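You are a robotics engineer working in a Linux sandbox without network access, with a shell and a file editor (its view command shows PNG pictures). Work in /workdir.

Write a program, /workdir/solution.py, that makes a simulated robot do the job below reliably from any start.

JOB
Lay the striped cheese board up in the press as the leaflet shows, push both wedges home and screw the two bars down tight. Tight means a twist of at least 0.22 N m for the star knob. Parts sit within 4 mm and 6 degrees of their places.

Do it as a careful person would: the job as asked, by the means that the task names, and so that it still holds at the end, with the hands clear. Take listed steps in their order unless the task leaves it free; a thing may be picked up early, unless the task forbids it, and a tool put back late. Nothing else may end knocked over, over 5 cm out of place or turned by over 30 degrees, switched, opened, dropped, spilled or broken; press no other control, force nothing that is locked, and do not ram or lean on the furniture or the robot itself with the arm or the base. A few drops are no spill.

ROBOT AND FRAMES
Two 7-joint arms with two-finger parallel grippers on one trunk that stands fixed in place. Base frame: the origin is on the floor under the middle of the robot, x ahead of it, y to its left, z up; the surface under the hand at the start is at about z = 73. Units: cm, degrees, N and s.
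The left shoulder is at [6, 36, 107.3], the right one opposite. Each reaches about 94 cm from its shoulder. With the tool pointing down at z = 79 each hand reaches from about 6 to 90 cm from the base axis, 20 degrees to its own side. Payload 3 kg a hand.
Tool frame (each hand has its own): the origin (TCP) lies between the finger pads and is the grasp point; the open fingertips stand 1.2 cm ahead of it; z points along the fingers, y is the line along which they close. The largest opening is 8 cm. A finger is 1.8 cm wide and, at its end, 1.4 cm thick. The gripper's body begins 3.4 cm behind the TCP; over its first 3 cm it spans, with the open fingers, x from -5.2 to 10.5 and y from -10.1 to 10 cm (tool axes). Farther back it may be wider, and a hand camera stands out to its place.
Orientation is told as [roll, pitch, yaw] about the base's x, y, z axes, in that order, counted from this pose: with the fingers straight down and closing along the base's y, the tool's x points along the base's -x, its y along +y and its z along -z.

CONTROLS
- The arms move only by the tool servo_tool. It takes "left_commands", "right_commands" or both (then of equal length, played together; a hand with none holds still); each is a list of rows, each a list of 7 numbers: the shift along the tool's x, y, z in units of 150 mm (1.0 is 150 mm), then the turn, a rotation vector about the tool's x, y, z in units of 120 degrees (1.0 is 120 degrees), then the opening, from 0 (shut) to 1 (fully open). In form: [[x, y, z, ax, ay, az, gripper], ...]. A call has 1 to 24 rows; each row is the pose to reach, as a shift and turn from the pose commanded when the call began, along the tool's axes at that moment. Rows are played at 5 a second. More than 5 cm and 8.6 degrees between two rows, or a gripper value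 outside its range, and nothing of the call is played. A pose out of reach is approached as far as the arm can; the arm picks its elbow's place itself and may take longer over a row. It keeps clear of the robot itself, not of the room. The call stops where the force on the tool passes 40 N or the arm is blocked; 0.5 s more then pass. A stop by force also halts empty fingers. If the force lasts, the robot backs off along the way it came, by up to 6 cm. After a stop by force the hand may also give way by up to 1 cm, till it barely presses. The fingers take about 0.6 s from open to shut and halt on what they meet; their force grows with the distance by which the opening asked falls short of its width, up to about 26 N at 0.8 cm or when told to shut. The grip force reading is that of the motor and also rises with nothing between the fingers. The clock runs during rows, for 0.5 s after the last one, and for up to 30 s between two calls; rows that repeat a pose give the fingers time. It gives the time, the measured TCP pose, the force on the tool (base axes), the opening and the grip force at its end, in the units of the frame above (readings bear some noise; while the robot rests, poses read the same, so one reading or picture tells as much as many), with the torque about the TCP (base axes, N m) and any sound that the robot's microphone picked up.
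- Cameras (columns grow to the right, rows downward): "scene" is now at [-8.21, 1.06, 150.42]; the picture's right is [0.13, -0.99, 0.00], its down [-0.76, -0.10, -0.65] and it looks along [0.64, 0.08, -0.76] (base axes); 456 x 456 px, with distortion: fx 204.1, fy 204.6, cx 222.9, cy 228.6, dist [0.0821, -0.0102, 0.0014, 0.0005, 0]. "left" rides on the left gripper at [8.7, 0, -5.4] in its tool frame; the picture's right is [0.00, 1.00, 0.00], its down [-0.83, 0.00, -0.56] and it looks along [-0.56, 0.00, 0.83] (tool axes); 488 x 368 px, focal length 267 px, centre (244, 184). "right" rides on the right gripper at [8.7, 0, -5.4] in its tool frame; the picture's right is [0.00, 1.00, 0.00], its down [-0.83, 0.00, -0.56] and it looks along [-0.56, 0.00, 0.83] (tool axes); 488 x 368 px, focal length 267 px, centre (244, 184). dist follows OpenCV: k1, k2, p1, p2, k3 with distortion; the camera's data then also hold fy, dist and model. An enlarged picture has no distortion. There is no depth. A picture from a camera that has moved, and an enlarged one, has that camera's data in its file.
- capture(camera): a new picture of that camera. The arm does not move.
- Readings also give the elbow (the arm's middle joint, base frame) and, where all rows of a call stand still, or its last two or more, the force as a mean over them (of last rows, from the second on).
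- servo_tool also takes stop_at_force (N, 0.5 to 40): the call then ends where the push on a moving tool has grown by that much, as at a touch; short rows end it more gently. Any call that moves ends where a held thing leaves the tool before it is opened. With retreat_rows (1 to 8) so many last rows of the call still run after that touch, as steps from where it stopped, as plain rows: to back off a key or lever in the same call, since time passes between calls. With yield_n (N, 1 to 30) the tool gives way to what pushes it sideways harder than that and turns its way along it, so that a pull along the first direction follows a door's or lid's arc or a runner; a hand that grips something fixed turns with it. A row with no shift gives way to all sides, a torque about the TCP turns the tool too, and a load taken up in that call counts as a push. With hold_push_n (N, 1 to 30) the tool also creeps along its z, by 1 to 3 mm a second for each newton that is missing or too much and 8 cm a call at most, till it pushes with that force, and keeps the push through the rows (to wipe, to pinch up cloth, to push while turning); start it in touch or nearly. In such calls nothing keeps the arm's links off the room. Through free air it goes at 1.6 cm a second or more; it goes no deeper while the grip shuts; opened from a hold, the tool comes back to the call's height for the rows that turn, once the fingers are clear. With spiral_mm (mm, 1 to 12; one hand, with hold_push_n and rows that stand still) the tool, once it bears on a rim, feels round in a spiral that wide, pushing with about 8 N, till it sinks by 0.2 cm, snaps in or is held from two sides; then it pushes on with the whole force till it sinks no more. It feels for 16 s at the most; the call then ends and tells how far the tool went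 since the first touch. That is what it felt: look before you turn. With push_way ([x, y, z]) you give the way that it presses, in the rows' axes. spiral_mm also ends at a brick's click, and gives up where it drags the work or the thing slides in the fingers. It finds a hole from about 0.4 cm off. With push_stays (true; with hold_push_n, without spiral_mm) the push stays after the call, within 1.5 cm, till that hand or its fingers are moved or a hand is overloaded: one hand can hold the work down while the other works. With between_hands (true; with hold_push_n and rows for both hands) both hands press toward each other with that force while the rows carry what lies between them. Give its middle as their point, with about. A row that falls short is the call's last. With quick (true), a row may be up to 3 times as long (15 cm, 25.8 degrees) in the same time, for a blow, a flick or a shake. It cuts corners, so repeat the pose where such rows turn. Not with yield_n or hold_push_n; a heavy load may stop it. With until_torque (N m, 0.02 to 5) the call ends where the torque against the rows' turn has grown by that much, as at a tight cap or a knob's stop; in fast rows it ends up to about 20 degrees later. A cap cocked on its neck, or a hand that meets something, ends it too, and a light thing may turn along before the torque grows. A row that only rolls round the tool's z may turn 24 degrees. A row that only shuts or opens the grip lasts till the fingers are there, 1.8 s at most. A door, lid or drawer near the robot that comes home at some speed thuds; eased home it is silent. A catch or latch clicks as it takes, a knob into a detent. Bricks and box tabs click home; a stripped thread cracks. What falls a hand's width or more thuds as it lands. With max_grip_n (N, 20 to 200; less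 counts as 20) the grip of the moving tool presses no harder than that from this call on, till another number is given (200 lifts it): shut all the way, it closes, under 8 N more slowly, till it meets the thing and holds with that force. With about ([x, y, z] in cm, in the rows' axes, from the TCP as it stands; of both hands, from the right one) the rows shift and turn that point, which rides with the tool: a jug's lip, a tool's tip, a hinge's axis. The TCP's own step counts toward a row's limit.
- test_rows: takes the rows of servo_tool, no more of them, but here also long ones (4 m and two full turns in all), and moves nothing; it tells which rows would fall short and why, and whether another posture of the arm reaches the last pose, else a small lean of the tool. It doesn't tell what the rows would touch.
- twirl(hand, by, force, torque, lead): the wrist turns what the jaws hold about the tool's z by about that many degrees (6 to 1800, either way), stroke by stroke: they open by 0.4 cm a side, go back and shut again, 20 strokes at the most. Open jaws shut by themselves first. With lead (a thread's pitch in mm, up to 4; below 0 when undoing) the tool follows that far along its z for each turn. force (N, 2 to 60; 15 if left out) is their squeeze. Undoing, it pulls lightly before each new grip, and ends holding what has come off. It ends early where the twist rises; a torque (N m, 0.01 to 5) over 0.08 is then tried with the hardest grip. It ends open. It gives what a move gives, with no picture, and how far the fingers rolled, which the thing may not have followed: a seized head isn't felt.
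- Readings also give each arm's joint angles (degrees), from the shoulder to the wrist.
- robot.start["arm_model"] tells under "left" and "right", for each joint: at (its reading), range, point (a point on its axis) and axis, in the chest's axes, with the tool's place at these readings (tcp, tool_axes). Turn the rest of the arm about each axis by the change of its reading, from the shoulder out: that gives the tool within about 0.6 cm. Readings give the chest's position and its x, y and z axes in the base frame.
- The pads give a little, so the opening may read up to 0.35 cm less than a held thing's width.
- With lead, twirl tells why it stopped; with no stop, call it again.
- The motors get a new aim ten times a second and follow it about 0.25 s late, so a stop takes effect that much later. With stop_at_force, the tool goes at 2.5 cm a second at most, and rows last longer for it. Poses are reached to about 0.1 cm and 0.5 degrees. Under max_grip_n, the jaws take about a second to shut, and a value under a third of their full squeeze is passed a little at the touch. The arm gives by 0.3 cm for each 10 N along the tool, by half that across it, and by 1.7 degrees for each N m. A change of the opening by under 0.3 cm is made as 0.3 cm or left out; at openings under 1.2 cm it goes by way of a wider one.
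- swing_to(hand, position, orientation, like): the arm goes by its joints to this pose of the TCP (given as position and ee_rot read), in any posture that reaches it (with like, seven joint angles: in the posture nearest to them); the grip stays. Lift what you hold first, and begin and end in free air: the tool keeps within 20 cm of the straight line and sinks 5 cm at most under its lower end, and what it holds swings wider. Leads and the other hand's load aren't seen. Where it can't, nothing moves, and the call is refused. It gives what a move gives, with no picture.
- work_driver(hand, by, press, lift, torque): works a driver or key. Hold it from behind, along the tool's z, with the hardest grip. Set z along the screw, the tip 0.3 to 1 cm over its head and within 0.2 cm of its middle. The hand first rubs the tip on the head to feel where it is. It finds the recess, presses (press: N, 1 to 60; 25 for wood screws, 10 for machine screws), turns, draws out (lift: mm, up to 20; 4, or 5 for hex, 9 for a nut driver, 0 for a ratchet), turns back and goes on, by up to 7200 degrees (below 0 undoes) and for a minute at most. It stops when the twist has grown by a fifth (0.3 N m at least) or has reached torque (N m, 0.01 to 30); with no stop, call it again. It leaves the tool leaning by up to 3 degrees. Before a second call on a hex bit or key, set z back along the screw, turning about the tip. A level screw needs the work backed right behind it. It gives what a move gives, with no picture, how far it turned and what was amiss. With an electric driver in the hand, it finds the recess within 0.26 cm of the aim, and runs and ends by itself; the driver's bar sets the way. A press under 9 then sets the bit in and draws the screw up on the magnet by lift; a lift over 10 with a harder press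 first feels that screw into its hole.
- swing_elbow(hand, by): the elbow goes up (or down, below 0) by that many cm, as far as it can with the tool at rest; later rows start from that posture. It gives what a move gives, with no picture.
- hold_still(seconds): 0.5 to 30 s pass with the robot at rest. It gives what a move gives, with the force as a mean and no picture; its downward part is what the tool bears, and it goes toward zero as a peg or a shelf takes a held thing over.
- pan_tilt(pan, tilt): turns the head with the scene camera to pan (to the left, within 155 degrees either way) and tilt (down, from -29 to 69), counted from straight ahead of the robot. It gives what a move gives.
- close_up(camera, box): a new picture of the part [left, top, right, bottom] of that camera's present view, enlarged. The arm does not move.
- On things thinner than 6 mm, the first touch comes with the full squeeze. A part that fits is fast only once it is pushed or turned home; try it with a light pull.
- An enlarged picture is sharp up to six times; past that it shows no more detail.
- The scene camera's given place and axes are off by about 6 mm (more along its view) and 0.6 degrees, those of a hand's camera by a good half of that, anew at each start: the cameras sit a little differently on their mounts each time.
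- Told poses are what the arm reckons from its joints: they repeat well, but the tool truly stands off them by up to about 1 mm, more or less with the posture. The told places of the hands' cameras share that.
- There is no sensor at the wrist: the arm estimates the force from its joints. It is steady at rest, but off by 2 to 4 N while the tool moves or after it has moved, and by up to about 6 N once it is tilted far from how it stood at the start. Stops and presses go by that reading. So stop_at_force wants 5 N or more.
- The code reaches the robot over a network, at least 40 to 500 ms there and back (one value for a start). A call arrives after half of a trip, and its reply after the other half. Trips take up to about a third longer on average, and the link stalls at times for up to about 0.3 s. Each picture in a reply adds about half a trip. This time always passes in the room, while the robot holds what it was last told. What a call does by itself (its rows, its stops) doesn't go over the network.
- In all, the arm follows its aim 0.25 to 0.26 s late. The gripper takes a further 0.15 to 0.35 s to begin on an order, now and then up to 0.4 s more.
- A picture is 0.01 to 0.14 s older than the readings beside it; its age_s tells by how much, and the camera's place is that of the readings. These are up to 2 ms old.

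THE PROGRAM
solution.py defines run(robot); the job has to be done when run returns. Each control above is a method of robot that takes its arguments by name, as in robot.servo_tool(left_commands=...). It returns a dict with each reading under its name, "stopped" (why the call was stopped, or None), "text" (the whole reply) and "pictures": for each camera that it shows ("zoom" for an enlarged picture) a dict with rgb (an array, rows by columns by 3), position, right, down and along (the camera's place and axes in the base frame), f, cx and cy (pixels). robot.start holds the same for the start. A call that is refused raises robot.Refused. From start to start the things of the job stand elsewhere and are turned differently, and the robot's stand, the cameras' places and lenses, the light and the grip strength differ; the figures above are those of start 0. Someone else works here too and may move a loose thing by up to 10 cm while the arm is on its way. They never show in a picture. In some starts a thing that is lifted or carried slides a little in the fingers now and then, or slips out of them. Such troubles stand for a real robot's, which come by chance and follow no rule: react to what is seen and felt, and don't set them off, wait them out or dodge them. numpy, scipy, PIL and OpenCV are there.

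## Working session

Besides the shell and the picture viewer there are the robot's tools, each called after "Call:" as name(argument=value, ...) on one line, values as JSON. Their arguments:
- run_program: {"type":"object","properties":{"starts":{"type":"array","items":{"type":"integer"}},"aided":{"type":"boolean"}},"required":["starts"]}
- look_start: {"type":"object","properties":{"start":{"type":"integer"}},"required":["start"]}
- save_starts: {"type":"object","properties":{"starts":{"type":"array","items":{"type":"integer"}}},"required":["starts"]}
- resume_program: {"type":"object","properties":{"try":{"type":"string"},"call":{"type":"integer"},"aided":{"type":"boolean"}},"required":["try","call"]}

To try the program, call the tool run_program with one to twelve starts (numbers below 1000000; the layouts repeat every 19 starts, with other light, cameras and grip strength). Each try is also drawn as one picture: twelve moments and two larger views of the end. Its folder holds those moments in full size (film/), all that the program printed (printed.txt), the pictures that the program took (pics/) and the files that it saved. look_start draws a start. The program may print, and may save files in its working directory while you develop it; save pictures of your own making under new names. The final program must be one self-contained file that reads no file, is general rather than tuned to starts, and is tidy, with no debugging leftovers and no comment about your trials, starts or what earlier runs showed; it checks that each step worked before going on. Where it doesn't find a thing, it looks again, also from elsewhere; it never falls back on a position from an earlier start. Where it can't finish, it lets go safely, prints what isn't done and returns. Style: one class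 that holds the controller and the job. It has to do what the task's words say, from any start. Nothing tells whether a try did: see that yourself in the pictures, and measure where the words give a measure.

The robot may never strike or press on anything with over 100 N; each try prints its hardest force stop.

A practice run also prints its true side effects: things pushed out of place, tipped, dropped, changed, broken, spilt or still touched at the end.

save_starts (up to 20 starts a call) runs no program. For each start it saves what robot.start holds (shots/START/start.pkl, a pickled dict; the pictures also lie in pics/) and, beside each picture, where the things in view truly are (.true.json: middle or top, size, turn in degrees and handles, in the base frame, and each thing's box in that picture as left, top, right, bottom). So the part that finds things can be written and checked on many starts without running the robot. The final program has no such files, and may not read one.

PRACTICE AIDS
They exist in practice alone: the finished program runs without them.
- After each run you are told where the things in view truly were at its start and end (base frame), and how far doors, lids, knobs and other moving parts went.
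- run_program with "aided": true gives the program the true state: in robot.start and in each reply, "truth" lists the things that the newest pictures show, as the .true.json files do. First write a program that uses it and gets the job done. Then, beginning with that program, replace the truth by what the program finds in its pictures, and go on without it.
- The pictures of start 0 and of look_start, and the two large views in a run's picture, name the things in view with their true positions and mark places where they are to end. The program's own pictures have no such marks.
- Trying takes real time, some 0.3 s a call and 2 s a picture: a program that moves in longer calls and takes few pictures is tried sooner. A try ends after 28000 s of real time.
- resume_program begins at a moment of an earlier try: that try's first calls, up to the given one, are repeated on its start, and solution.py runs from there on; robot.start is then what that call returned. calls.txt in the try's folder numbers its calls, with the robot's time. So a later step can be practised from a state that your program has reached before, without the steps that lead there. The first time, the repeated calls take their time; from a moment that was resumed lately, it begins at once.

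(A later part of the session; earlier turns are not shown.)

```bash
cd /workdir && cat src/45_press.py src/48_relief.py src/50_survey.py
```

```text
    # ---------------------------------------------------------------- the press and the cameras

    @staticmethod
    def level_grid(low, high, cell, height):
        x, y = np.meshgrid(np.arange(low[0], high[0], cell), np.arange(low[1], high[1], cell),
                           indexing="ij")
        return np.dstack([x, y, np.full_like(x, height, float)])

    def spot_press(self):
        """Finds the press roughly, as a white square in a wooden frame, with the head camera."""
        for pan in (None, 0, 25, -25):
            if pan is not None:
                self.reading = self.robot.pan_tilt(pan=pan, tilt=46)
            whole = self.view_of(self.robot.capture(camera="scene")["pictures"]["scene"])
            area = corners((40, -42, BENCH), (100, 42, BENCH)) @ turn(UP * (pan or 0)).T
            pixels = np.clip(project(whole, area), 0, whole.free.shape[::-1])
            box = np.r_[pixels.min(0), pixels.max(0)].astype(int).tolist()
            view = self.view_of(self.robot.close_up(camera="scene", box=box)["pictures"]["zoom"])
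            grid = self.level_grid((20, -70), (110, 70), 1.0, BENCH + 4)
            lab = sample(view.lab, project(view, grid))
            white = lab[..., 0] - 2 * lab[..., 2]
            frame = [np.roll(cv2.blur(white, size), shift, axis)
                     for axis, size in ((0, (19, 1)), (1, (1, 19))) for shift in (-12, 12)]
            score = cv2.blur(white, (17, 17)) - np.max(frame, 0)
            middle = grid[np.unravel_index(score.argmax(), score.shape)]
            guesses = [pose(middle, turn(UP * yaw)) for yaw in range(0, 360, 4)]
            found = [self.fit([view], PRESS, at, 0.8, SLIDING)
                     for at in self.hunt([view], PRESS, guesses, (3, 3, 0), 0.5, 6)]
            best = max(found, key=lambda at: self.support([view], PRESS, at))
            if score.max() > 10 and self.support([view], PRESS, best) > 0.35:
                return best
        raise RuntimeError("the press is nowhere to be seen")

    def circle_press(self, hand):
        """Pictures of the press from all round."""
        views = []
        for yaw, pitch, distance in ((180, 22, 31), (135, 0, 32), (90, -15, 29), (90, 12, 27),
                                     (45, 0, 30), (0, 12, 30), (0, -20, 31), (-40, 0, 32)):
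            tool = self.hand_pose((0, 0, 0), -yaw * SIDE[hand]) @ spin((0, pitch, 0))
            tool[:3, 3] = self.press[:3, 3] - tool[:3, :3] @ (
                CAMERA_MOUNT[:3, 3] + distance * np.array([-0.42, 0, 0.91]))
            self.rest(hand, self.within_reach(hand, tool))
            views.append(self.picture(hand))
        return views

    def calibrate(self, hand, ring, others):
        """Learns from the press how this hand's camera sits on its mount and shows white."""
        self.solve_mount(hand, ring, others)
        paper = carry(self.press, self.level_grid((-8, -8), (8, 8), 1.0, 0).reshape(-1, 3))
        colours = np.vstack([sample(np.float32(view.picture["rgb"]), project(view, paper))[
            self.in_sight(view, paper)] for view in ring])
        white = np.median(colours[colours.max(1) <= np.median(colours.max(1))], 0)
        self.balance[hand] = white.mean() / white

    def solve_mount(self, hand, ring, others):
        """Fits the camera's error and the press: first to each view's own find, then to edges."""
        turned = [self.press @ spin(UP * yaw) for yaw in (0, 90, 180, 270)]
        guess = self.hunt(ring, PRESS, turned, (3.5, 3.5, 1), 0.5, 1)[0]
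        views = ring + [view for view in others
                        if self.in_sight(view, carry(guess, PRESS.points)).mean() > 0.4]
        finds = []
        for view in views:
            near = [guess @ spin(UP * yaw) for yaw in (-3, -1.5, 0, 1.5, 3)]
            at = self.hunt([view], PRESS, near, (1.6, 1.6, 0.6), 0.2, 1)[0]
            finds.append(self.fit([view], PRESS, at, 0.3))
        press, error = guess, pose()
        for reach in (0, 0, 0, 0, 0, 0, 0, 4, 3, 3, 2.5, 2, 2, 2, 2, 2):
            normal = np.diag(np.r_[MOUNT_STIFFNESS, DAMPING + LEVEL])
            pull = np.r_[-np.r_[error[:3, 3], turn_of(error)] * MOUNT_STIFFNESS, FREE]
            for view, find in zip(views, finds):
                edges = self.visible_edges(view, PRESS, press)
                found = self.match_edges(view, edges, press, reach or 2)
                points = carry(press, edges[:, 0])
                if not reach:
                    seen = project(view, carry(find, edges[:, 0]), view.told)
                    found.offset = np.sum((seen - project(view, points)) * found.across, 1)
                    found.strength = 1
                weight = found.strength / (1 + (found.offset / (reach / 3 or 2)) ** 2)
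                slopes = np.hstack([-self.edge_slopes(view, points, found.across, view.camera),
                                    self.edge_slopes(view, points, found.across, press)])
                normal += slopes.T @ (slopes * weight[:, None])
                pull += slopes.T @ (weight * found.offset)
            step = np.linalg.solve(normal, pull)
            error = error @ pose(step[:3], turn(step[3:6]))
            press = press @ pose(step[6:9], turn(UP * step[11]))
            for view in ring + others:
                view.camera = view.told @ error
            if reach == 2.5:
                press = max((press, press @ spin(UP * 180)),
                            key=lambda at: self.support(views, PRESS, at))
        quality = self.support(views, PRESS, press)
        self.log("calibrated", hand, len(views), press[:3, 3], turn_of(press)[2], error[:3, 3], turn_of(error), quality)  # DEV
        if quality < 0.4:
            raise RuntimeError(f"the {hand} camera does not make out the press")
        self.press, self.mount_error[hand] = press, error

    # ---------------------------------------------------------------- the relief of the bench

    def overfly(self, hand, shift=0):
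        """Overlapping pictures of this hand's half of the bench, taken along a zigzag."""
        views = []
        for row, (ahead, pitch) in enumerate(((12, 0), (-4, 6), (-22, 14))):
            for stop, aside in enumerate(range(4, 50, 7)[::-1 if row % 2 else 1]):
                place = self.press[:2, 3] + (ahead + 2.5 * (-1) ** stop - shift * row,
                                             (aside + shift) * SIDE[hand])
                tool = self.hand_pose((*place, OVERHEAD), 0, (0, pitch, 0))
                self.rest(hand, self.within_reach(hand, tool))
                views.append(self.picture(hand))
        return views

    @staticmethod
    def texture(view):
        """The fine detail of a view at half size, with the same contrast everywhere."""
        small = cv2.resize(view.lab, None, fx=0.5, fy=0.5, interpolation=cv2.INTER_AREA)
        fine = small - cv2.GaussianBlur(small, (0, 0), 2.5)
        fine /= np.sqrt(cv2.blur(np.sum(fine ** 2, 2), (5, 5)) + 0.7 ** 2)[..., None]
        return fine * cv2.erode(view.free, np.ones((9, 9)))[::2, ::2, None]

    def sweep_heights(self, view, others):
        """For every other pixel, the height at which the other views agree with it, or NaN."""
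        own, *textures = (self.texture(v) for v in [view] + others)
        marks = np.float32([(60, 10), (180, 10), (180, 90), (60, 90)])
        eye = view.camera[2, 3]
        levels = eye - 1 / np.linspace(1 / (eye - BENCH + 3), 1 / 8, 110)
        likeness = []
        for level in levels:
            points = on_level(view, 2 * marks + 0.5, level)
            warped = sum(cv2.warpPerspective(texture, cv2.getPerspectiveTransform(
                np.float32(project(other, points) - 0.5) / 2, marks), own.shape[1::-1])
                for other, texture in zip(others, textures))
            likeness.append(cv2.blur(cv2.transform(warped * own, np.ones((1, 3))), (7, 7)))
        best, peak = np.argmax(likeness, 0), np.max(likeness, 0)
        rival = np.max([layer * (np.abs(best - k) > 3) for k, layer in enumerate(likeness)], 0)
        return np.where((peak > 1.1) & (rival < 0.7 * peak) & (best > 0), levels[best], np.nan)

    def relief(self, views):
        """Points on the edges of things, where several views agree, and on all surfaces seen."""
        edges, surfaces = [], []
        for view in views:
            near = sorted(views, key=lambda v: np.linalg.norm(v.camera[:3, 3] - view.camera[:3, 3]))
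            view.heights = self.sweep_heights(view, near[1:4])
            slope = np.sqrt(sum(np.sum(cv2.Sobel(view.lab, -1, *way) ** 2, 2)
                                for way in ((1, 0), (0, 1))))
            sharp = (slope > 0.6 * cv2.dilate(slope, np.ones((19, 19))))[::2, ::2]
            rows, columns = np.nonzero(np.isfinite(view.heights))
            pixels = 2 * np.column_stack([columns, rows])
            points = on_level(view, pixels, view.heights[rows, columns, None])
            steep = rays(view, pixels)[:, 2] < -0.25
            edges.append(thinned(points[steep & sharp[rows, columns]], 0.4))
            surfaces.append(thinned(points[steep], 0.9))
        return agreed(edges, 0.4, 3), agreed(surfaces, 0.9, 2)

    # ---------------------------------------------------------------- finding the parts

    def solids(self, parts=()):
        """The convex pieces of the press and of some parts, which may hide other things."""
        things = [(PRESS, self.press)] + [(part.shape, part.at) for part in parts]
        return [moved_planes(at, planes) for shape, at in things
                for planes in shape.solids[:4] + shape.solids[12:]]

    def blockers(self, views, points, parts):
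        """Those solids that stand between any of the views and the points."""
        return [planes for planes in self.solids(parts)
                if any(hidden_by(planes, view.camera[:3, 3], points).any() for view in views)]

    def best_views(self, views, points, count):
        """The views that show the points best."""
        merits = [self.in_sight(view, points).mean()
                  / np.linalg.norm(view.camera[:3, 3] - points.mean(0)) for view in views]
        return [views[k] for k in np.argsort(merits)[::-1][:count] if merits[k] > 0]

    @staticmethod
    def outside(part, points):
        """How far points lie outside the box of a part."""
        return (np.abs(carry(inverse(part.at), points)) - part.shape.half).max(-1)

    def unexplained(self, points, parts, margin):
        """Which of the points belong neither to the press nor to one of the parts."""
        local = carry(inverse(self.press), points)
        gaps = [(local @ planes[:, :3].T + planes[:, 3]).max(1) for planes in PRESS.solids]
        return np.min(gaps + [self.outside(part, points) for part in parts], 0) > margin

    def colour_likeness(self, views, kind, points, blockers=()):
        """How well, 0 to 1, each point has the colour of that kind of part; NaN if unseen."""
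        total, count = 0, 0
        for view in views:
            lab = sample(view.lab, project(view, points))
            lightness = lab[:, :1] + 16
            tint = np.hstack([np.log(lightness), lab[:, 1:] / lightness]) - TINTS[kind]
            self.last_tint = np.median(tint, 0) + TINTS[kind]  # DEV
            spread = 0.08 + 0.18 * np.linalg.norm(TINTS[kind][1:])
            seen = self.in_sight(view, points, blockers)
            total += seen / (1 + np.sum((tint / (0.5, spread, spread)) ** 2, 1) ** 2)
            count += seen
        return total / np.where(count, count, np.nan)

    def colour_fit(self, views, kind, at, blockers=()):
        """How well, 0 to 1, the face that looks up has the colour of that kind of part."""
        axis = np.abs(at[2, :3]).argmax()
        spots = np.array(list(itertools.product(
            np.linspace(-0.8, 0.8, 9) if kind in BEAMS else (-0.5, 0, 0.5), *[(-0.4, 0.4)] * 2)))
        spots[:, axis] = 1.04 * np.sign(at[2, axis])
        likeness = self.colour_likeness(views, kind, carry(at, spots * SHAPES[kind].half), blockers)
        return np.nansum(likeness) / (np.isfinite(likeness).sum() + 0.1)

    def judged(self, views, kind, at, blockers=()):
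        """A part's record, with a score from its edges, its ends and its colour."""
        shape = SHAPES[kind]
        score = self.support(views, shape, at, blockers)
        if shape.ends:
            seen = [self.support(views, end, at, blockers) for end in shape.ends
                    if sum(len(self.visible_edges(v, end, at, blockers)) for v in views) > 6]
            score = 0.6 * score + 0.4 * min(seen, default=0.3)
        score *= 0.4 + 0.6 * self.colour_fit(views, kind, at, blockers)
        on_press = np.abs(carry(inverse(self.press), at[:3, 3])[:2]).max() < 14 + shape.half[0] / 2
        foot = carry(at, shape.points)[:, 2].min()
        if not BENCH - 0.6 < foot < self.press[2, 3] + (STUD_TOP + 1 if on_press else 0.5):
            score = 0
        return Record(kind=kind, shape=shape, at=at, score=score, misses=0)

    def polished(self, views, finds, blockers, keep, reach=0.5):
        """The best of some rough finds, after the likelier ones have been drawn onto the edges."""
        fits = [self.judged(views, p.kind, self.fit(views, p.shape, p.at, reach, FREE, blockers),
                            blockers) for p in sorted(finds, key=lambda p: -p.score)[:keep]]
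        return max(fits, key=lambda part: part.score, default=None)

    def turned_right(self, views, part, blockers):
        """Decides between the ways in which a part would look almost the same."""
        if part.score < 0.7 * LEAST_SCORE:
            return part
        finds = [self.judged(views, part.kind, part.at @ twin, blockers)
                 for twin in part.shape.look_alikes]
        return self.polished(views, finds, blockers, len(finds), 0.4)

    @staticmethod
    def lines_in(view):
        """Straight edges of a view, in space, that are long enough to belong to a strip or bar."""
        for channel in (2.5 * view.lab[..., 0], 3 * view.lab[..., 1] + 2 * view.lab[..., 2] + 20):
            found = cv2.createLineSegmentDetector().detect(np.uint8(np.clip(channel, 0, 255)))[0]
            for ends in [] if found is None else found.reshape(-1, 2, 2):
                if np.linalg.norm(ends[1] - ends[0]) < 25:
                    continue
                pixels = np.linspace(*ends, 20)
                points = on_level(view, pixels, sample(view.heights, pixels / 2)[:, None])
                points = points[np.isfinite(points[:, 2])]
                if len(points) >= 8:
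                    a, b = (np.median(half, 0) for half in np.array_split(points, 2))
                    if 2.5 < np.linalg.norm(b - a) < 15 and abs(unit(b - a)[2]) < 0.4:
                        yield np.array([1.5 * a - 0.5 * b, 1.5 * b - 0.5 * a])

    def beam_along(self, ends, views, kinds, known):
        """The strip or bar that best explains a line in space as one of its upper edges."""
        along = unit(ends[1] - ends[0])
        across = unit(np.cross(UP, along))
        frame = pose(ends.mean(0), np.column_stack([along, across, np.cross(along, across)]))
        spine = carry(frame, [(x, 0, 0) for x in range(-12, 13, 4)])
        views = self.best_views(views, spine, 7)[::2]
        blockers = self.blockers(views, spine - 2 * UP, known)
        finds = []
        for side, kind in itertools.product((-1, 1), kinds if views else ()):
            shape = SHAPES[kind]
            guesses = [frame @ spin((roll, 0, 0)) @ pose(
                np.abs(turn((quarter, 0, 0)) @ shape.half) * (0, side, -1), turn((quarter, 0, 0)))
                for roll in (0, -25, 25) for quarter in ((0,) if shape is WIDE else (0, 90))]
            if self.colour_fit(views, kind, guesses[0], blockers) > 0.2:
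                slide = max(shape.half[0] - np.linalg.norm(ends[1] - ends[0]) / 2, 0) + 1.5
                finds += [self.judged(views, kind, at, blockers) for at in self.hunt(
                    views, shape, guesses, (slide, 0.25, 0.25), 0.25, 2, blockers, frame)]
        best = self.polished(views, [p for p in finds if p.score > 0.15], blockers, 3)
        return best and self.turned_right(views, best, blockers)

    def find_beams(self, views, kinds, known):
        """All strips and bars of those kinds that the views show, besides the known parts."""
        found, tried = [], np.zeros((0, 2, 3))
        lines = [ends for view in views[::2] for ends in self.lines_in(view)
                 if BENCH + 1 < ends[:, 2].mean() < self.press[2, 3] + 8]
        for ends in sorted(lines, key=lambda ends: -np.linalg.norm(ends[1] - ends[0])):
            sure = known + [part for part in found if part.score > 0.6]
            points = np.linspace(*ends, 5)[1:-1]
            if (not self.unexplained(points, sure, 0.5).any()
                    or np.sum(off_lines(points, tried).max(0) < 0.4) >= 2):
                continue
            tried = np.vstack([tried, ends[None]])
            part = self.beam_along(ends, views, kinds, sure)
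            if part and part.score > LEAST_SCORE:
                found.append(part)
        return self.without_doubles(found, known)

    @staticmethod
    def ways_to_lie(kind, upright):
        """Orientations to try for a wedge or knob: those on its foot, or all the others."""
        if kind == "wedge":
            tilts = [(0, 0)] if upright else itertools.product(range(0, 91, 30), range(0, 180, 30))
            return [turn(UP * yaw) @ turn((roll, 0, 0)) @ turn((0, pitch, 0))
                    for roll, pitch in tilts for yaw in range(0, 360, 15 if upright else 20)]
        return [turn(UP * yaw) @ turn((roll, 0, 0)) @ turn(UP * lobe) for lobe in (0, 20, 40)
                for roll in ((0,) if upright else (30, 55, 90, 150, 180))
                for yaw in (range(0, 360, 20) if roll % 180 else (0,))]

    def patches(self, views, kind, points):
        """Middles of the patches among some points that have the colour of a kind of part."""
        points = thinned(points[np.argsort(-points[:, 2])], (1, 1, 1000))
        weights, middles = np.nan_to_num(self.colour_likeness(views, kind, points)) ** 2, []
        heaps = cKDTree(points).query_ball_point(points, 2.2)
        for heap in sorted(heaps, key=lambda heap: -weights[heap].sum()):
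            if weights[heap].sum() < 1.5:
                break
            middle = np.average(points[heap], 0, weights[heap])
            if all(np.linalg.norm(middle - other) > 2.8 for other in middles):
                middles.append(middle)
        return middles[:16]

    def find_small(self, views, kind, surfaces, known, upright):
        """Wedges or knobs where the relief stands out and has their colour."""
        found, shape = [], SHAPES[kind]
        heights = surfaces[:, 2]
        points = surfaces[(heights > BENCH + 1.7) & (heights < self.press[2, 3] + 8)
                          & self.unexplained(surfaces, known, 1.0)]
        for middle in self.patches(views, kind, points) if len(points) else ():
            middle = middle - UP * 0.6 * shape.half[2]
            near = self.best_views(views, middle + shape.points, 7)[::2]
            blockers = self.blockers(near, middle + shape.points, known)
            guesses = [pose(middle, axes) for axes in self.ways_to_lie(kind, upright)]
            finds = [self.judged(near, kind, at, blockers)
                     for at in self.hunt(near, shape, guesses, (2, 2, 0.8), 0.4, 4, blockers)]
            found.append(self.turned_right(near, self.polished(near, finds, blockers, 3), blockers))
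        return self.without_doubles([p for p in found if p.score > LEAST_SCORE], known)

    def buried(self, part, points):
        """Whether a find lies under the relief, as one does that is only printed on a leaflet."""
        above = points[self.outside(part, points) > 1.3]
        solid = moved_planes(part.at, part.shape.hull)
        return hidden_by(solid, part.at[:3, 3] - 100 * UP, above).sum() > 12

    def without_doubles(self, found, known):
        """The finds, best first, less those that claim the space of the press or a better one."""
        kept = []
        for part in sorted(found, key=lambda part: -part.score):
            core = list(itertools.product(np.linspace(-0.6, 0.6, 9), *[(-0.6, 0.6)] * 2))
            if self.unexplained(carry(part.at, core * part.shape.half), known + kept, 0).all():
                kept.append(part)
        return kept
```

```bash
cd /workdir && cat src/55_stock.py src/60_room.py src/65_pick.py
```

```text
    # ---------------------------------------------------------------- keeping track of the bench

    def get_to_know_bench(self):
        """Calibrates both cameras and finds the parts, the bare ground and what is in the way."""
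        for hand in SIDE:
            self.rest(hand, self.parking(hand))
        self.press, views = self.spot_press(), []
        for hand in SIDE:
            ring, others = self.circle_press(hand), self.overfly(hand)
            self.calibrate(hand, ring, others)
            views += [self.view_of(view.picture, hand) for view in others]
            self.rest(hand, self.parking(hand))
        edges, surfaces = self.relief(views)
        self.take_stock(views, edges, surfaces)
        self.map_ground(surfaces)
        self.map_clutter(edges, surfaces)

    def missing(self):
        return COUNTS - Counter(part.kind for part in self.loose + self.seated)

    def take_stock(self, views, edges, surfaces):
        """Adds to the loose parts the best finds of each kind of which some are missing."""
        def accept(finds, least):
            rest = edges[self.unexplained(edges, self.loose + self.seated + finds, 0.8)]
            for part in finds:
                real = part.score > SURE_SCORE or part.score > least and not self.buried(part, rest)
                if real and self.missing()[part.kind]:
                    self.loose.append(part)
                    self.log("found", part.kind, part.at[:3, 3], round(bearing(part.at[:3, 0])), round(angle_between(part.at[:3, 2], UP)), part.score)  # DEV

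        kinds = [kind for kind in BEAMS if self.missing()[kind]]
        if kinds:
            accept(self.find_beams(views, kinds, self.loose + self.seated), LEAST_SCORE)
        for kind in ("knob", "wedge"):
            finds = []
            for upright, least in ((True, SURE_SCORE), (False, LEAST_SCORE)):
                if self.missing()[kind]:
                    known = self.loose + self.seated
                    finds += self.find_small(views, kind, surfaces, known, upright)
                    accept(self.without_doubles(finds, known), least)

    def map_ground(self, surfaces):
        mat = self.press[2, 3] - PRESS_FOOT
        bare = (np.abs(surfaces[:, 2] - (BENCH + mat) / 2) < 1.4) & self.unexplained(
            surfaces, self.loose, 1.5)
        feet = []
        for part in self.loose:
            skin = carry(part.at, part.shape.skin)
            feet.append(skin[skin[:, 2] < min(skin[:, 2].min() + 0.4, mat + 0.5)])
        self.ground = np.vstack([surfaces[bare]] + feet)
        self.ground_tree = cKDTree(self.ground[:, :2])
        self.far_edge = np.percentile(self.ground[:, 0], 99) - 2

    def map_clutter(self, edges, surfaces):
        """Keeps what else stands on the bench; behind tall things all unseen room counts too."""
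        mat = self.press[2, 3] - PRESS_FOOT
        edges = edges[(edges[:, 2] > mat + 0.8) & self.unexplained(edges, self.loose, 1.1)]
        plain = surfaces[(surfaces[:, 2] > mat + 3) & self.unexplained(surfaces, self.loose, 3.5)]
        if len(edges):
            plain = plain[cKDTree(edges).query(plain)[0] > 2.5]
        points = np.vstack([edges, plain])
        points = points[cKDTree(points).query_ball_point(points, 1.6, return_length=True) > 5]
        tall = thinned(points[points[:, 2] > mat + 4.5], 1.5)
        behind = np.vstack([tall + (step, 0, 0) for step in np.arange(1.5, 16, 1.5)])
        points = np.vstack([points, behind[~self.ground_at(behind)[1]]])
        self.clutter = thinned(points[np.argsort(-points[:, 2])], (0.7, 0.7, 1000))

    def ground_at(self, points):
        """The height of the bare bench or mat under each point, and whether it was seen there."""
        distances, nearest = self.ground_tree.query(points[:, :2], 7)
        return np.median(self.ground[nearest, 2], 1), distances[:, 2] < 2.5

    def search_again(self, kind, near):
        """Surveys the bench anew, from other places each time, till no such part is missing."""
        hands = sorted(SIDE, key=lambda hand: np.linalg.norm(self.shoulder[hand] - near))
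        for shift, hand in itertools.product((0, 5), hands):
            self.log("searching", kind, hand, shift)  # DEV
            self.jaws(hand, WIDEST)
            self.travel(hand, self.parking(hand))
            views = self.overfly(hand, shift)
            self.loose = [part for part in self.loose if self.still_there(views, part)]
            self.take_stock(views, *self.relief(views))
            self.clutter = self.clutter[self.unexplained(self.clutter, self.loose, 1.1)]
            doubtful = any(part.kind == kind and part.score < 0.5 for part in self.loose)
            if not self.missing()[kind] and not doubtful:
                return

    def still_there(self, views, part):
        """Whether a known part is where it was, as far as the views can tell."""
        points = carry(part.at, part.shape.points)
        views = self.best_views(views, points, 7)[::2]
        if not views or np.linalg.norm(views[0].camera[:2, 3] - part.at[:2, 3]) > 28:
            return part.score > 0.5
        others = [other for other in self.loose + self.seated if other is not part]
        return self.polished(views, [part], self.blockers(views, points, others), 1).score > 0.5

    # ---------------------------------------------------------------- keeping clear of things

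    def obstacles(self, centre, radius, but=None):
        """Points of all things near a place, each with how wide a berth it needs."""
        parts = [part for part in self.loose + self.seated if part is not but]
        known = np.vstack([carry(self.press, PRESS.skin)]
                          + [carry(part.at, part.shape.skin) for part in parts])
        points = np.vstack([known, self.clutter])
        berths = np.r_[np.full(len(known), 0.25), np.full(len(self.clutter), 0.9)]
        near = np.linalg.norm(points[:, :2] - centre[:2], axis=1) < radius
        return Record(points=points[near], berths=berths[near])

    def headroom(self, tool, opening, obstacles, care=1.0, load=None):
        """How far a hand, with the load that it may hold, could sink before it met something."""
        shape = hand_shape(round(opening, 1))
        solids = list(shape.solids)
        low = np.vstack([carry(tool, shape.body) - 0.3 * UP, carry(tool, shape.fingers)])
        if load:
            solids.append((carry(load.grip, load.part.shape.points),
                           moved_planes(load.grip, load.part.shape.hull)))
            low = np.vstack([low, carry(tool, solids[-1][0])])
        rooms = [np.min(low[:, 2] - self.ground_at(low)[0])]
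        for k, (piece, planes) in enumerate(solids):
            (west, south, _), (east, north, _) = np.sort(carry(tool, piece), 0)[[0, -1]]
            x, y, _ = obstacles.points.T
            under = (x > west - 3) & (x < east + 3) & (y > south - 3) & (y < north + 3)
            if under.any():
                rooms.append(room_below(moved_planes(tool, planes), obstacles.points[under],
                                        care * (obstacles.berths[under] + 0.5 * (k >= 4))))
        return min(rooms)

    def comfortable(self, hand, tool):
        """Whether an arm takes a pose with its wrist well bent, and inside the bench's far edge."""
        outward = (tool[:3, 3] - self.shoulder[hand]) * (1, 1, 0)
        return (23 < self.stretch(hand, tool) < WRIST_REACH
                and abs(self.heading(hand, tool)[2] + 45) < 148
                and carry(tool, hand_shape(0).body)[:, 0].max() < self.far_edge
                and 90 - angle_between(outward, tool[:3, 2]) < max(np.linalg.norm(outward) - 35, 12))

    def parking(self, hand):
        return self.hand_pose((40, 50 * SIDE[hand], OVERHEAD), 0)

    def park(self, hand):
        if np.linalg.norm((self.parking(hand) - self.tool(hand))[:3, 3]) > 2:
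            self.go_over(hand, self.parking(hand))

    def travel(self, hand, goal):
        """Sends the other hand out of the way, then goes to a pose in free air."""
        self.park(OTHER[hand])
        self.go_over(hand, goal)

    def go_over(self, hand, goal):
        """Goes up, across at the lowest height that clears everything, and down to a pose."""
        start = self.tool(hand)
        ends = np.array([start[:3, 3], goal[:3, 3]])
        obstacles = self.obstacles(ends.mean(0), np.linalg.norm(ends[1] - ends[0]) / 2 + 28)
        load = self.held if self.held and self.held.hand == hand else None
        opening = max(self.width(hand), self.opening[hand])
        height = max(at[2, 3] + 2.3 - self.headroom(at, opening, obstacles, 2, load)
                     for at in [start] + self.line(hand, start, goal, 2.0))
        stops = [start] + [raised(at, max(height - at[2, 3], 0)) for at in (start, goal)] + [goal]
        poses = [self.within_reach(hand, at, -0.1)
                 for a, b, step in zip(stops, stops[1:], (2.5, 4.0, 2.0))
                 for at in self.line(hand, a, b, step)]
        if not self.play(hand, poses + poses[-1:]):
            raise InterruptedError(self.reading["stopped"])

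    def look_from(self, hand, tool, points):
        """An enlarged view of some points, from as near to a pose as the hand can safely get."""
        tool = self.within_reach(hand, tool)
        room = self.headroom(tool, WIDEST, self.obstacles(tool[:3, 3], 20), 2)
        self.opening[hand] = WIDEST
        self.travel(hand, raised(tool, max(2.4 - room, 0)))
        return self.picture(hand, points)

    def touch(self, hand, goal, force=6, step=0.3):
        """Moves gently toward a pose; True if the hand met something on the way."""
        return not self.move(hand, goal, step, stop_at_force=force)

    def let_go(self, hand, by=1.0):
        """Opens a little and draws the fingers out along themselves, then upward."""
        self.jaws(hand, self.width(hand) + by)
        self.held = None
        self.move(hand, raised(self.tool(hand) @ pose((0, 0, -2)), 2.5), 1.0)

    # ---------------------------------------------------------------- picking up

    def nearest_hand(self, at):
        return min(SIDE, key=lambda hand: np.linalg.norm(self.shoulder[hand] - at[:3, 3]))

    def look_twice(self, hand, points, aside):
        """Two close views of some points, from either side of the best place."""
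        size = np.linalg.norm(np.ptp(points, axis=0))
        eye = points.mean(0) + (-0.45 * size, 0, 17 + 0.12 * size)
        return [self.look_from(hand, self.hand_pose(
            eye + way * np.array(aside) - FINGERS_DOWN @ CAMERA_MOUNT[:3, 3], 0), points)
            for way in (SIDE[hand], -SIDE[hand])]

    def refound(self, views, part):
        """The part as the views show it near the pose that it was thought to have."""
        others = [other for other in self.loose + self.seated if other is not part]
        blockers = self.blockers(views, carry(part.at, part.shape.skin), others)
        guesses = [turned(part.at, UP * k * 20 / part.shape.half[0]) for k in range(-3, 3)]
        near = self.hunt(views, part.shape, guesses, (1.5, 1.5, 0.5), 0.25, 2, blockers)
        finds = [self.judged(views, part.kind, at, blockers) for at in [part.at] + near]
        return self.turned_right(views, self.polished(views, finds, blockers, 3, 0.35), blockers)

    def inspect(self, part):
        """Measures a loose part from close by; False if it is not there."""
        around = carry(part.at, corners(-part.shape.half - 1.5, part.shape.half + 1.5))
        across = unit(np.cross(UP, part.at[:3, 0])) if part.shape.ends else np.array([0, 1.2, 0])
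        found = self.refound(self.look_twice(self.nearest_hand(part.at), around, 6 * across), part)
        self.log("inspected", part.kind, found.at[:3, 3], found.at[:3, 0], found.at[:3, 2], found.score, self.truth_error(found))  # DEV
        part.at, part.score = levelled(found.at, 16 / part.shape.half[0]), found.score
        return found.score > 0.42

    @staticmethod
    def grasp_in(shape, stance, offset, depth, tilt=(0, 0), cost=0.0):
        """A grasp with the grip, which is the part's pose in the tool's frame, that it gives."""
        points = carry(inverse(stance), shape.points)
        low, high = points.min(0), points.max(0)
        tool = (stance @ pose((-offset, (low[1] + high[1]) / 2, high[2] + FINGERTIP - depth))
                @ spin((0, tilt[1], 0)) @ pose(axes=FINGERS_DOWN))
        return Record(grip=inverse(tool), tool=turned(tool, stance[:3, 0] * tilt[0]),
                      width=high[1] - low[1], depth=depth, cost=cost, square=True)

    def grasps(self, part, depth):
        """The ways to take a part from above, in its own frame, the plainest first."""
        shape, found = part.shape, []
        if shape.ends:
            skews, offsets, pitches, cants = (0,), (0, -1.5, 1.5, -3.5, 3, 5.5), (0, 12), (0,)
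        else:
            skews, offsets, pitches = (0, -15, 15, -30, 30), (0,), (0, 12, 24, 35, 44, 52)
            cants = (0, -16, 16)
        for stance, skew in itertools.product(shape.stances, skews):
            stance = stance @ spin(UP * skew)
            _, sideways, upward, _ = (part.at @ stance)[2]
            if upward < 0.68:
                continue
            roll = np.degrees(np.arctan2(sideways, upward))
            rolls = cants if abs(roll) < 10 else (0, 0.35 * roll, 0.7 * roll)
            for offset, deep, cant, pitch in itertools.product(
                    offsets, {depth, min(depth, 1.15), min(depth, 0.75)}, rolls,
                    {way * pitch for pitch in pitches for way in (-1, 1)}):
                cost = (0.5 * abs(offset) + 4 * (depth - deep) + 0.15 * abs(skew)
                        + abs(pitch) * (0.3 if shape.ends else 0.05) + (cant / 12) ** 2
                        + abs(cant - roll) * (0.05 if shape.ends else 0.3)
                        + part.misses * self.chance.uniform(0, 4))
                grasp = self.grasp_in(shape, stance, shape.offset + offset, deep,
                                      (cant - roll, pitch), cost)
                grasp.square = bool(shape.ends) or (skew == 0 and abs(cant - roll) < 10)
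                found.append(grasp)
        return sorted(found, key=lambda grasp: grasp.cost)

    def plan_grasp(self, part, step):
        """The best free grasp: one that serves at the seat, else one that can set the part right."""
        obstacles = self.obstacles(part.at[:3, 3], 34, part)
        hands = [self.nearest_hand(part.at), OTHER[self.nearest_hand(part.at)]]
        best = None
        for grasp, hand in itertools.product(self.grasps(part, step.depth), hands):
            tool = part.at @ grasp.tool
            if best and best.cost < grasp.cost or not self.comfortable(hand, tool):
                continue
            for gap, care, toll in ((1.0 if part.shape.ends else 1.4, 1.0, 0), (0.5, 0.4, 3)):
                opening = min(grasp.width + gap, WIDEST)
                if self.headroom(tool, opening, obstacles, care) > 0:
                    cost = (grasp.cost + toll + (hand != hands[0]) + self.detour(hand, grasp, step)
                            + 2 * max(self.stretch(hand, tool) + 1.5 - WRIST_REACH, 0)
                            + abs(self.heading(hand, tool)[2] + 20) / 400)
                    if not best or cost < best.cost:
                        best = Record(**dict(vars(grasp), cost=cost), hand=hand, part=part,
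                                      opening=opening)
                    break
        return best

    def detour(self, hand, grasp, step):
        """The cost of what has to follow a grasp before the part can go to its seat."""
        if self.placing(hand, grasp, step) is not None:
            return 0
        shape, body = SHAPES[step.kind], hand_shape(0).body
        lowest = max(carry(twin @ inverse(grasp.grip), body)[:, 2].min() for twin in shape.twins)
        return 10 + 3 * np.clip(0.5 - shape.half[2] - lowest, 0, 2)

    @staticmethod
    def backed_off(tool, distance):
        """A pose moved up between the two faces that the fingers hold."""
        return pose(distance * unit(UP - tool[2, 1] * tool[:3, 1])) @ tool

    def close_on(self, grasp):
        """Takes a last look, feels down round the part and grips it."""
        hand, part = grasp.hand, grasp.part
        self.opening[hand] = grasp.opening
        self.travel(hand, self.backed_off(part.at @ grasp.tool, 4.3))
        views = [self.picture(hand)]
        others = [other for other in self.loose + self.seated if other is not part]
        blockers = self.blockers(views, carry(part.at, part.shape.skin), others)
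        at = self.fit(views, part.shape, part.at, 0.3, RESTING, blockers)
        score = self.judged(views, part.kind, at, blockers).score
        self.log("last look", hand, (at - part.at)[:3, 3], score, "cost", grasp.cost, "rot", self.reading[hand + "_ee_rot"], "grip", grasp.grip[:3, 3])  # DEV
        part.misses += 1
        if score < LEAST_SCORE / part.misses:
            raise InterruptedError(f"the {part.kind} is not where it was")
        part.at = at
        self.settle(hand, self.backed_off(at @ grasp.tool, 2.5))
        self.touch(hand, at @ grasp.tool, 7, 0.45)
        short = (self.tool(hand) - at @ grasp.tool)[:3, 3]
        if short[2] > max(grasp.depth - 0.7, 0.2):
            self.move(hand, self.backed_off(self.tool(hand), 3), 1.0)
            raise InterruptedError(f"the fingers find no room round the {part.kind}")
        self.jaws(hand, 0, max_grip_n=200)
        grip = pose(-short @ self.tool(hand)[:3, :3] * (1, 0, 1)) @ grasp.grip
        self.log("closed", self.width(hand), grasp.width, short)  # DEV
        if not 1 < self.width(hand) < grasp.width + 0.35:
            self.let_go(hand, grasp.opening - self.width(hand))
            raise InterruptedError(f"the fingers missed the {part.kind}")
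        if part.shape.ends:
            grip = min((grip @ twin for twin in part.shape.look_alikes), key=lambda g: round(abs(
                np.ptp(carry(g, part.shape.points)[:, 1]) - PAD_GIVE - self.width(hand)), 3))
        self.loose = [other for other in self.loose if other is not part]
        self.held = Record(**dict(vars(grasp), grip=grip))
        part.misses = 0

    def regard_load(self):
        """Measures how the held part lies in the fingers now; gives the view that shows it."""
        held, shape = self.held, self.held.part.shape
        view = self.picture(held.hand)
        if self.width(held.hand) < 0.8:
            raise InterruptedError(f"the {held.part.kind} slipped out")
        views = [Record(**dict(vars(view), camera=inverse(self.tool(held.hand)) @ view.camera))]
        guesses = [spin((0, pitch * 11 / shape.half.max(), 0)) @ held.grip
                   for pitch in np.arange(-8, 8.1) * (2 if shape.ends else 0.8)]
        fits = [self.fit(views, shape, at, 0.3, IN_FINGERS)
                for at in [held.grip] + self.hunt(views, shape, guesses, (2, 0, 1), 0.15, 3)]
        slides = [np.abs(carry(at, shape.points) - carry(held.grip, shape.points)).max()
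                  for at in fits]
        scores = [self.support(views, shape, at) - 0.12 * np.sqrt(slide)
                  for at, slide in zip(fits, slides)]
        self.log("load", self.width(held.hand), np.array(scores), (fits[np.argmax(scores)] - held.grip)[:3, 3], turn_of(fits[np.argmax(scores)] @ inverse(held.grip)), self.truth_error(Record(kind=held.part.kind, at=self.tool(held.hand) @ fits[np.argmax(scores)])))  # DEV
        if max(scores) > 0.25:
            held.grip = fits[np.argmax(scores)]
        return view

    def take_up(self, step):
        """Picks up the handiest part for a step, or makes room round one if none is free."""
        parts = [part for part in self.loose if part.kind == step.kind]
        seat = self.press @ step.seat

        def effort(part):
            grasp = self.plan_grasp(part, step)
            return ((grasp.cost if grasp else 40) + 20 * max(SURE_SCORE - part.score, 0)
                    + 0.03 * np.linalg.norm((part.at - seat)[:3, 3]))

        fresh = [part for part in parts if part is self.stray]
        part = self.stray = fresh[0] if fresh else min(parts, key=effort)
        if not self.inspect(part):
            self.loose = [other for other in self.loose if other is not part]
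            self.lost = part
        elif self.on_track(part, step) and step.kind != "knob":
            self.loose = [other for other in self.loose if other is not part]
            self.finish(self.nearest_hand(seat), part, step)
        else:
            grasp = self.plan_grasp(part, step)
            if grasp is None or part.misses > 2:
                self.drag(part)
                return
            self.close_on(grasp)
            if self.on_track(part, step):
                self.finish(grasp.hand, part, step)
            else:
                self.move(grasp.hand, self.backed_off(self.tool(grasp.hand), 3.5), 1.2)
                self.regard_load()
```

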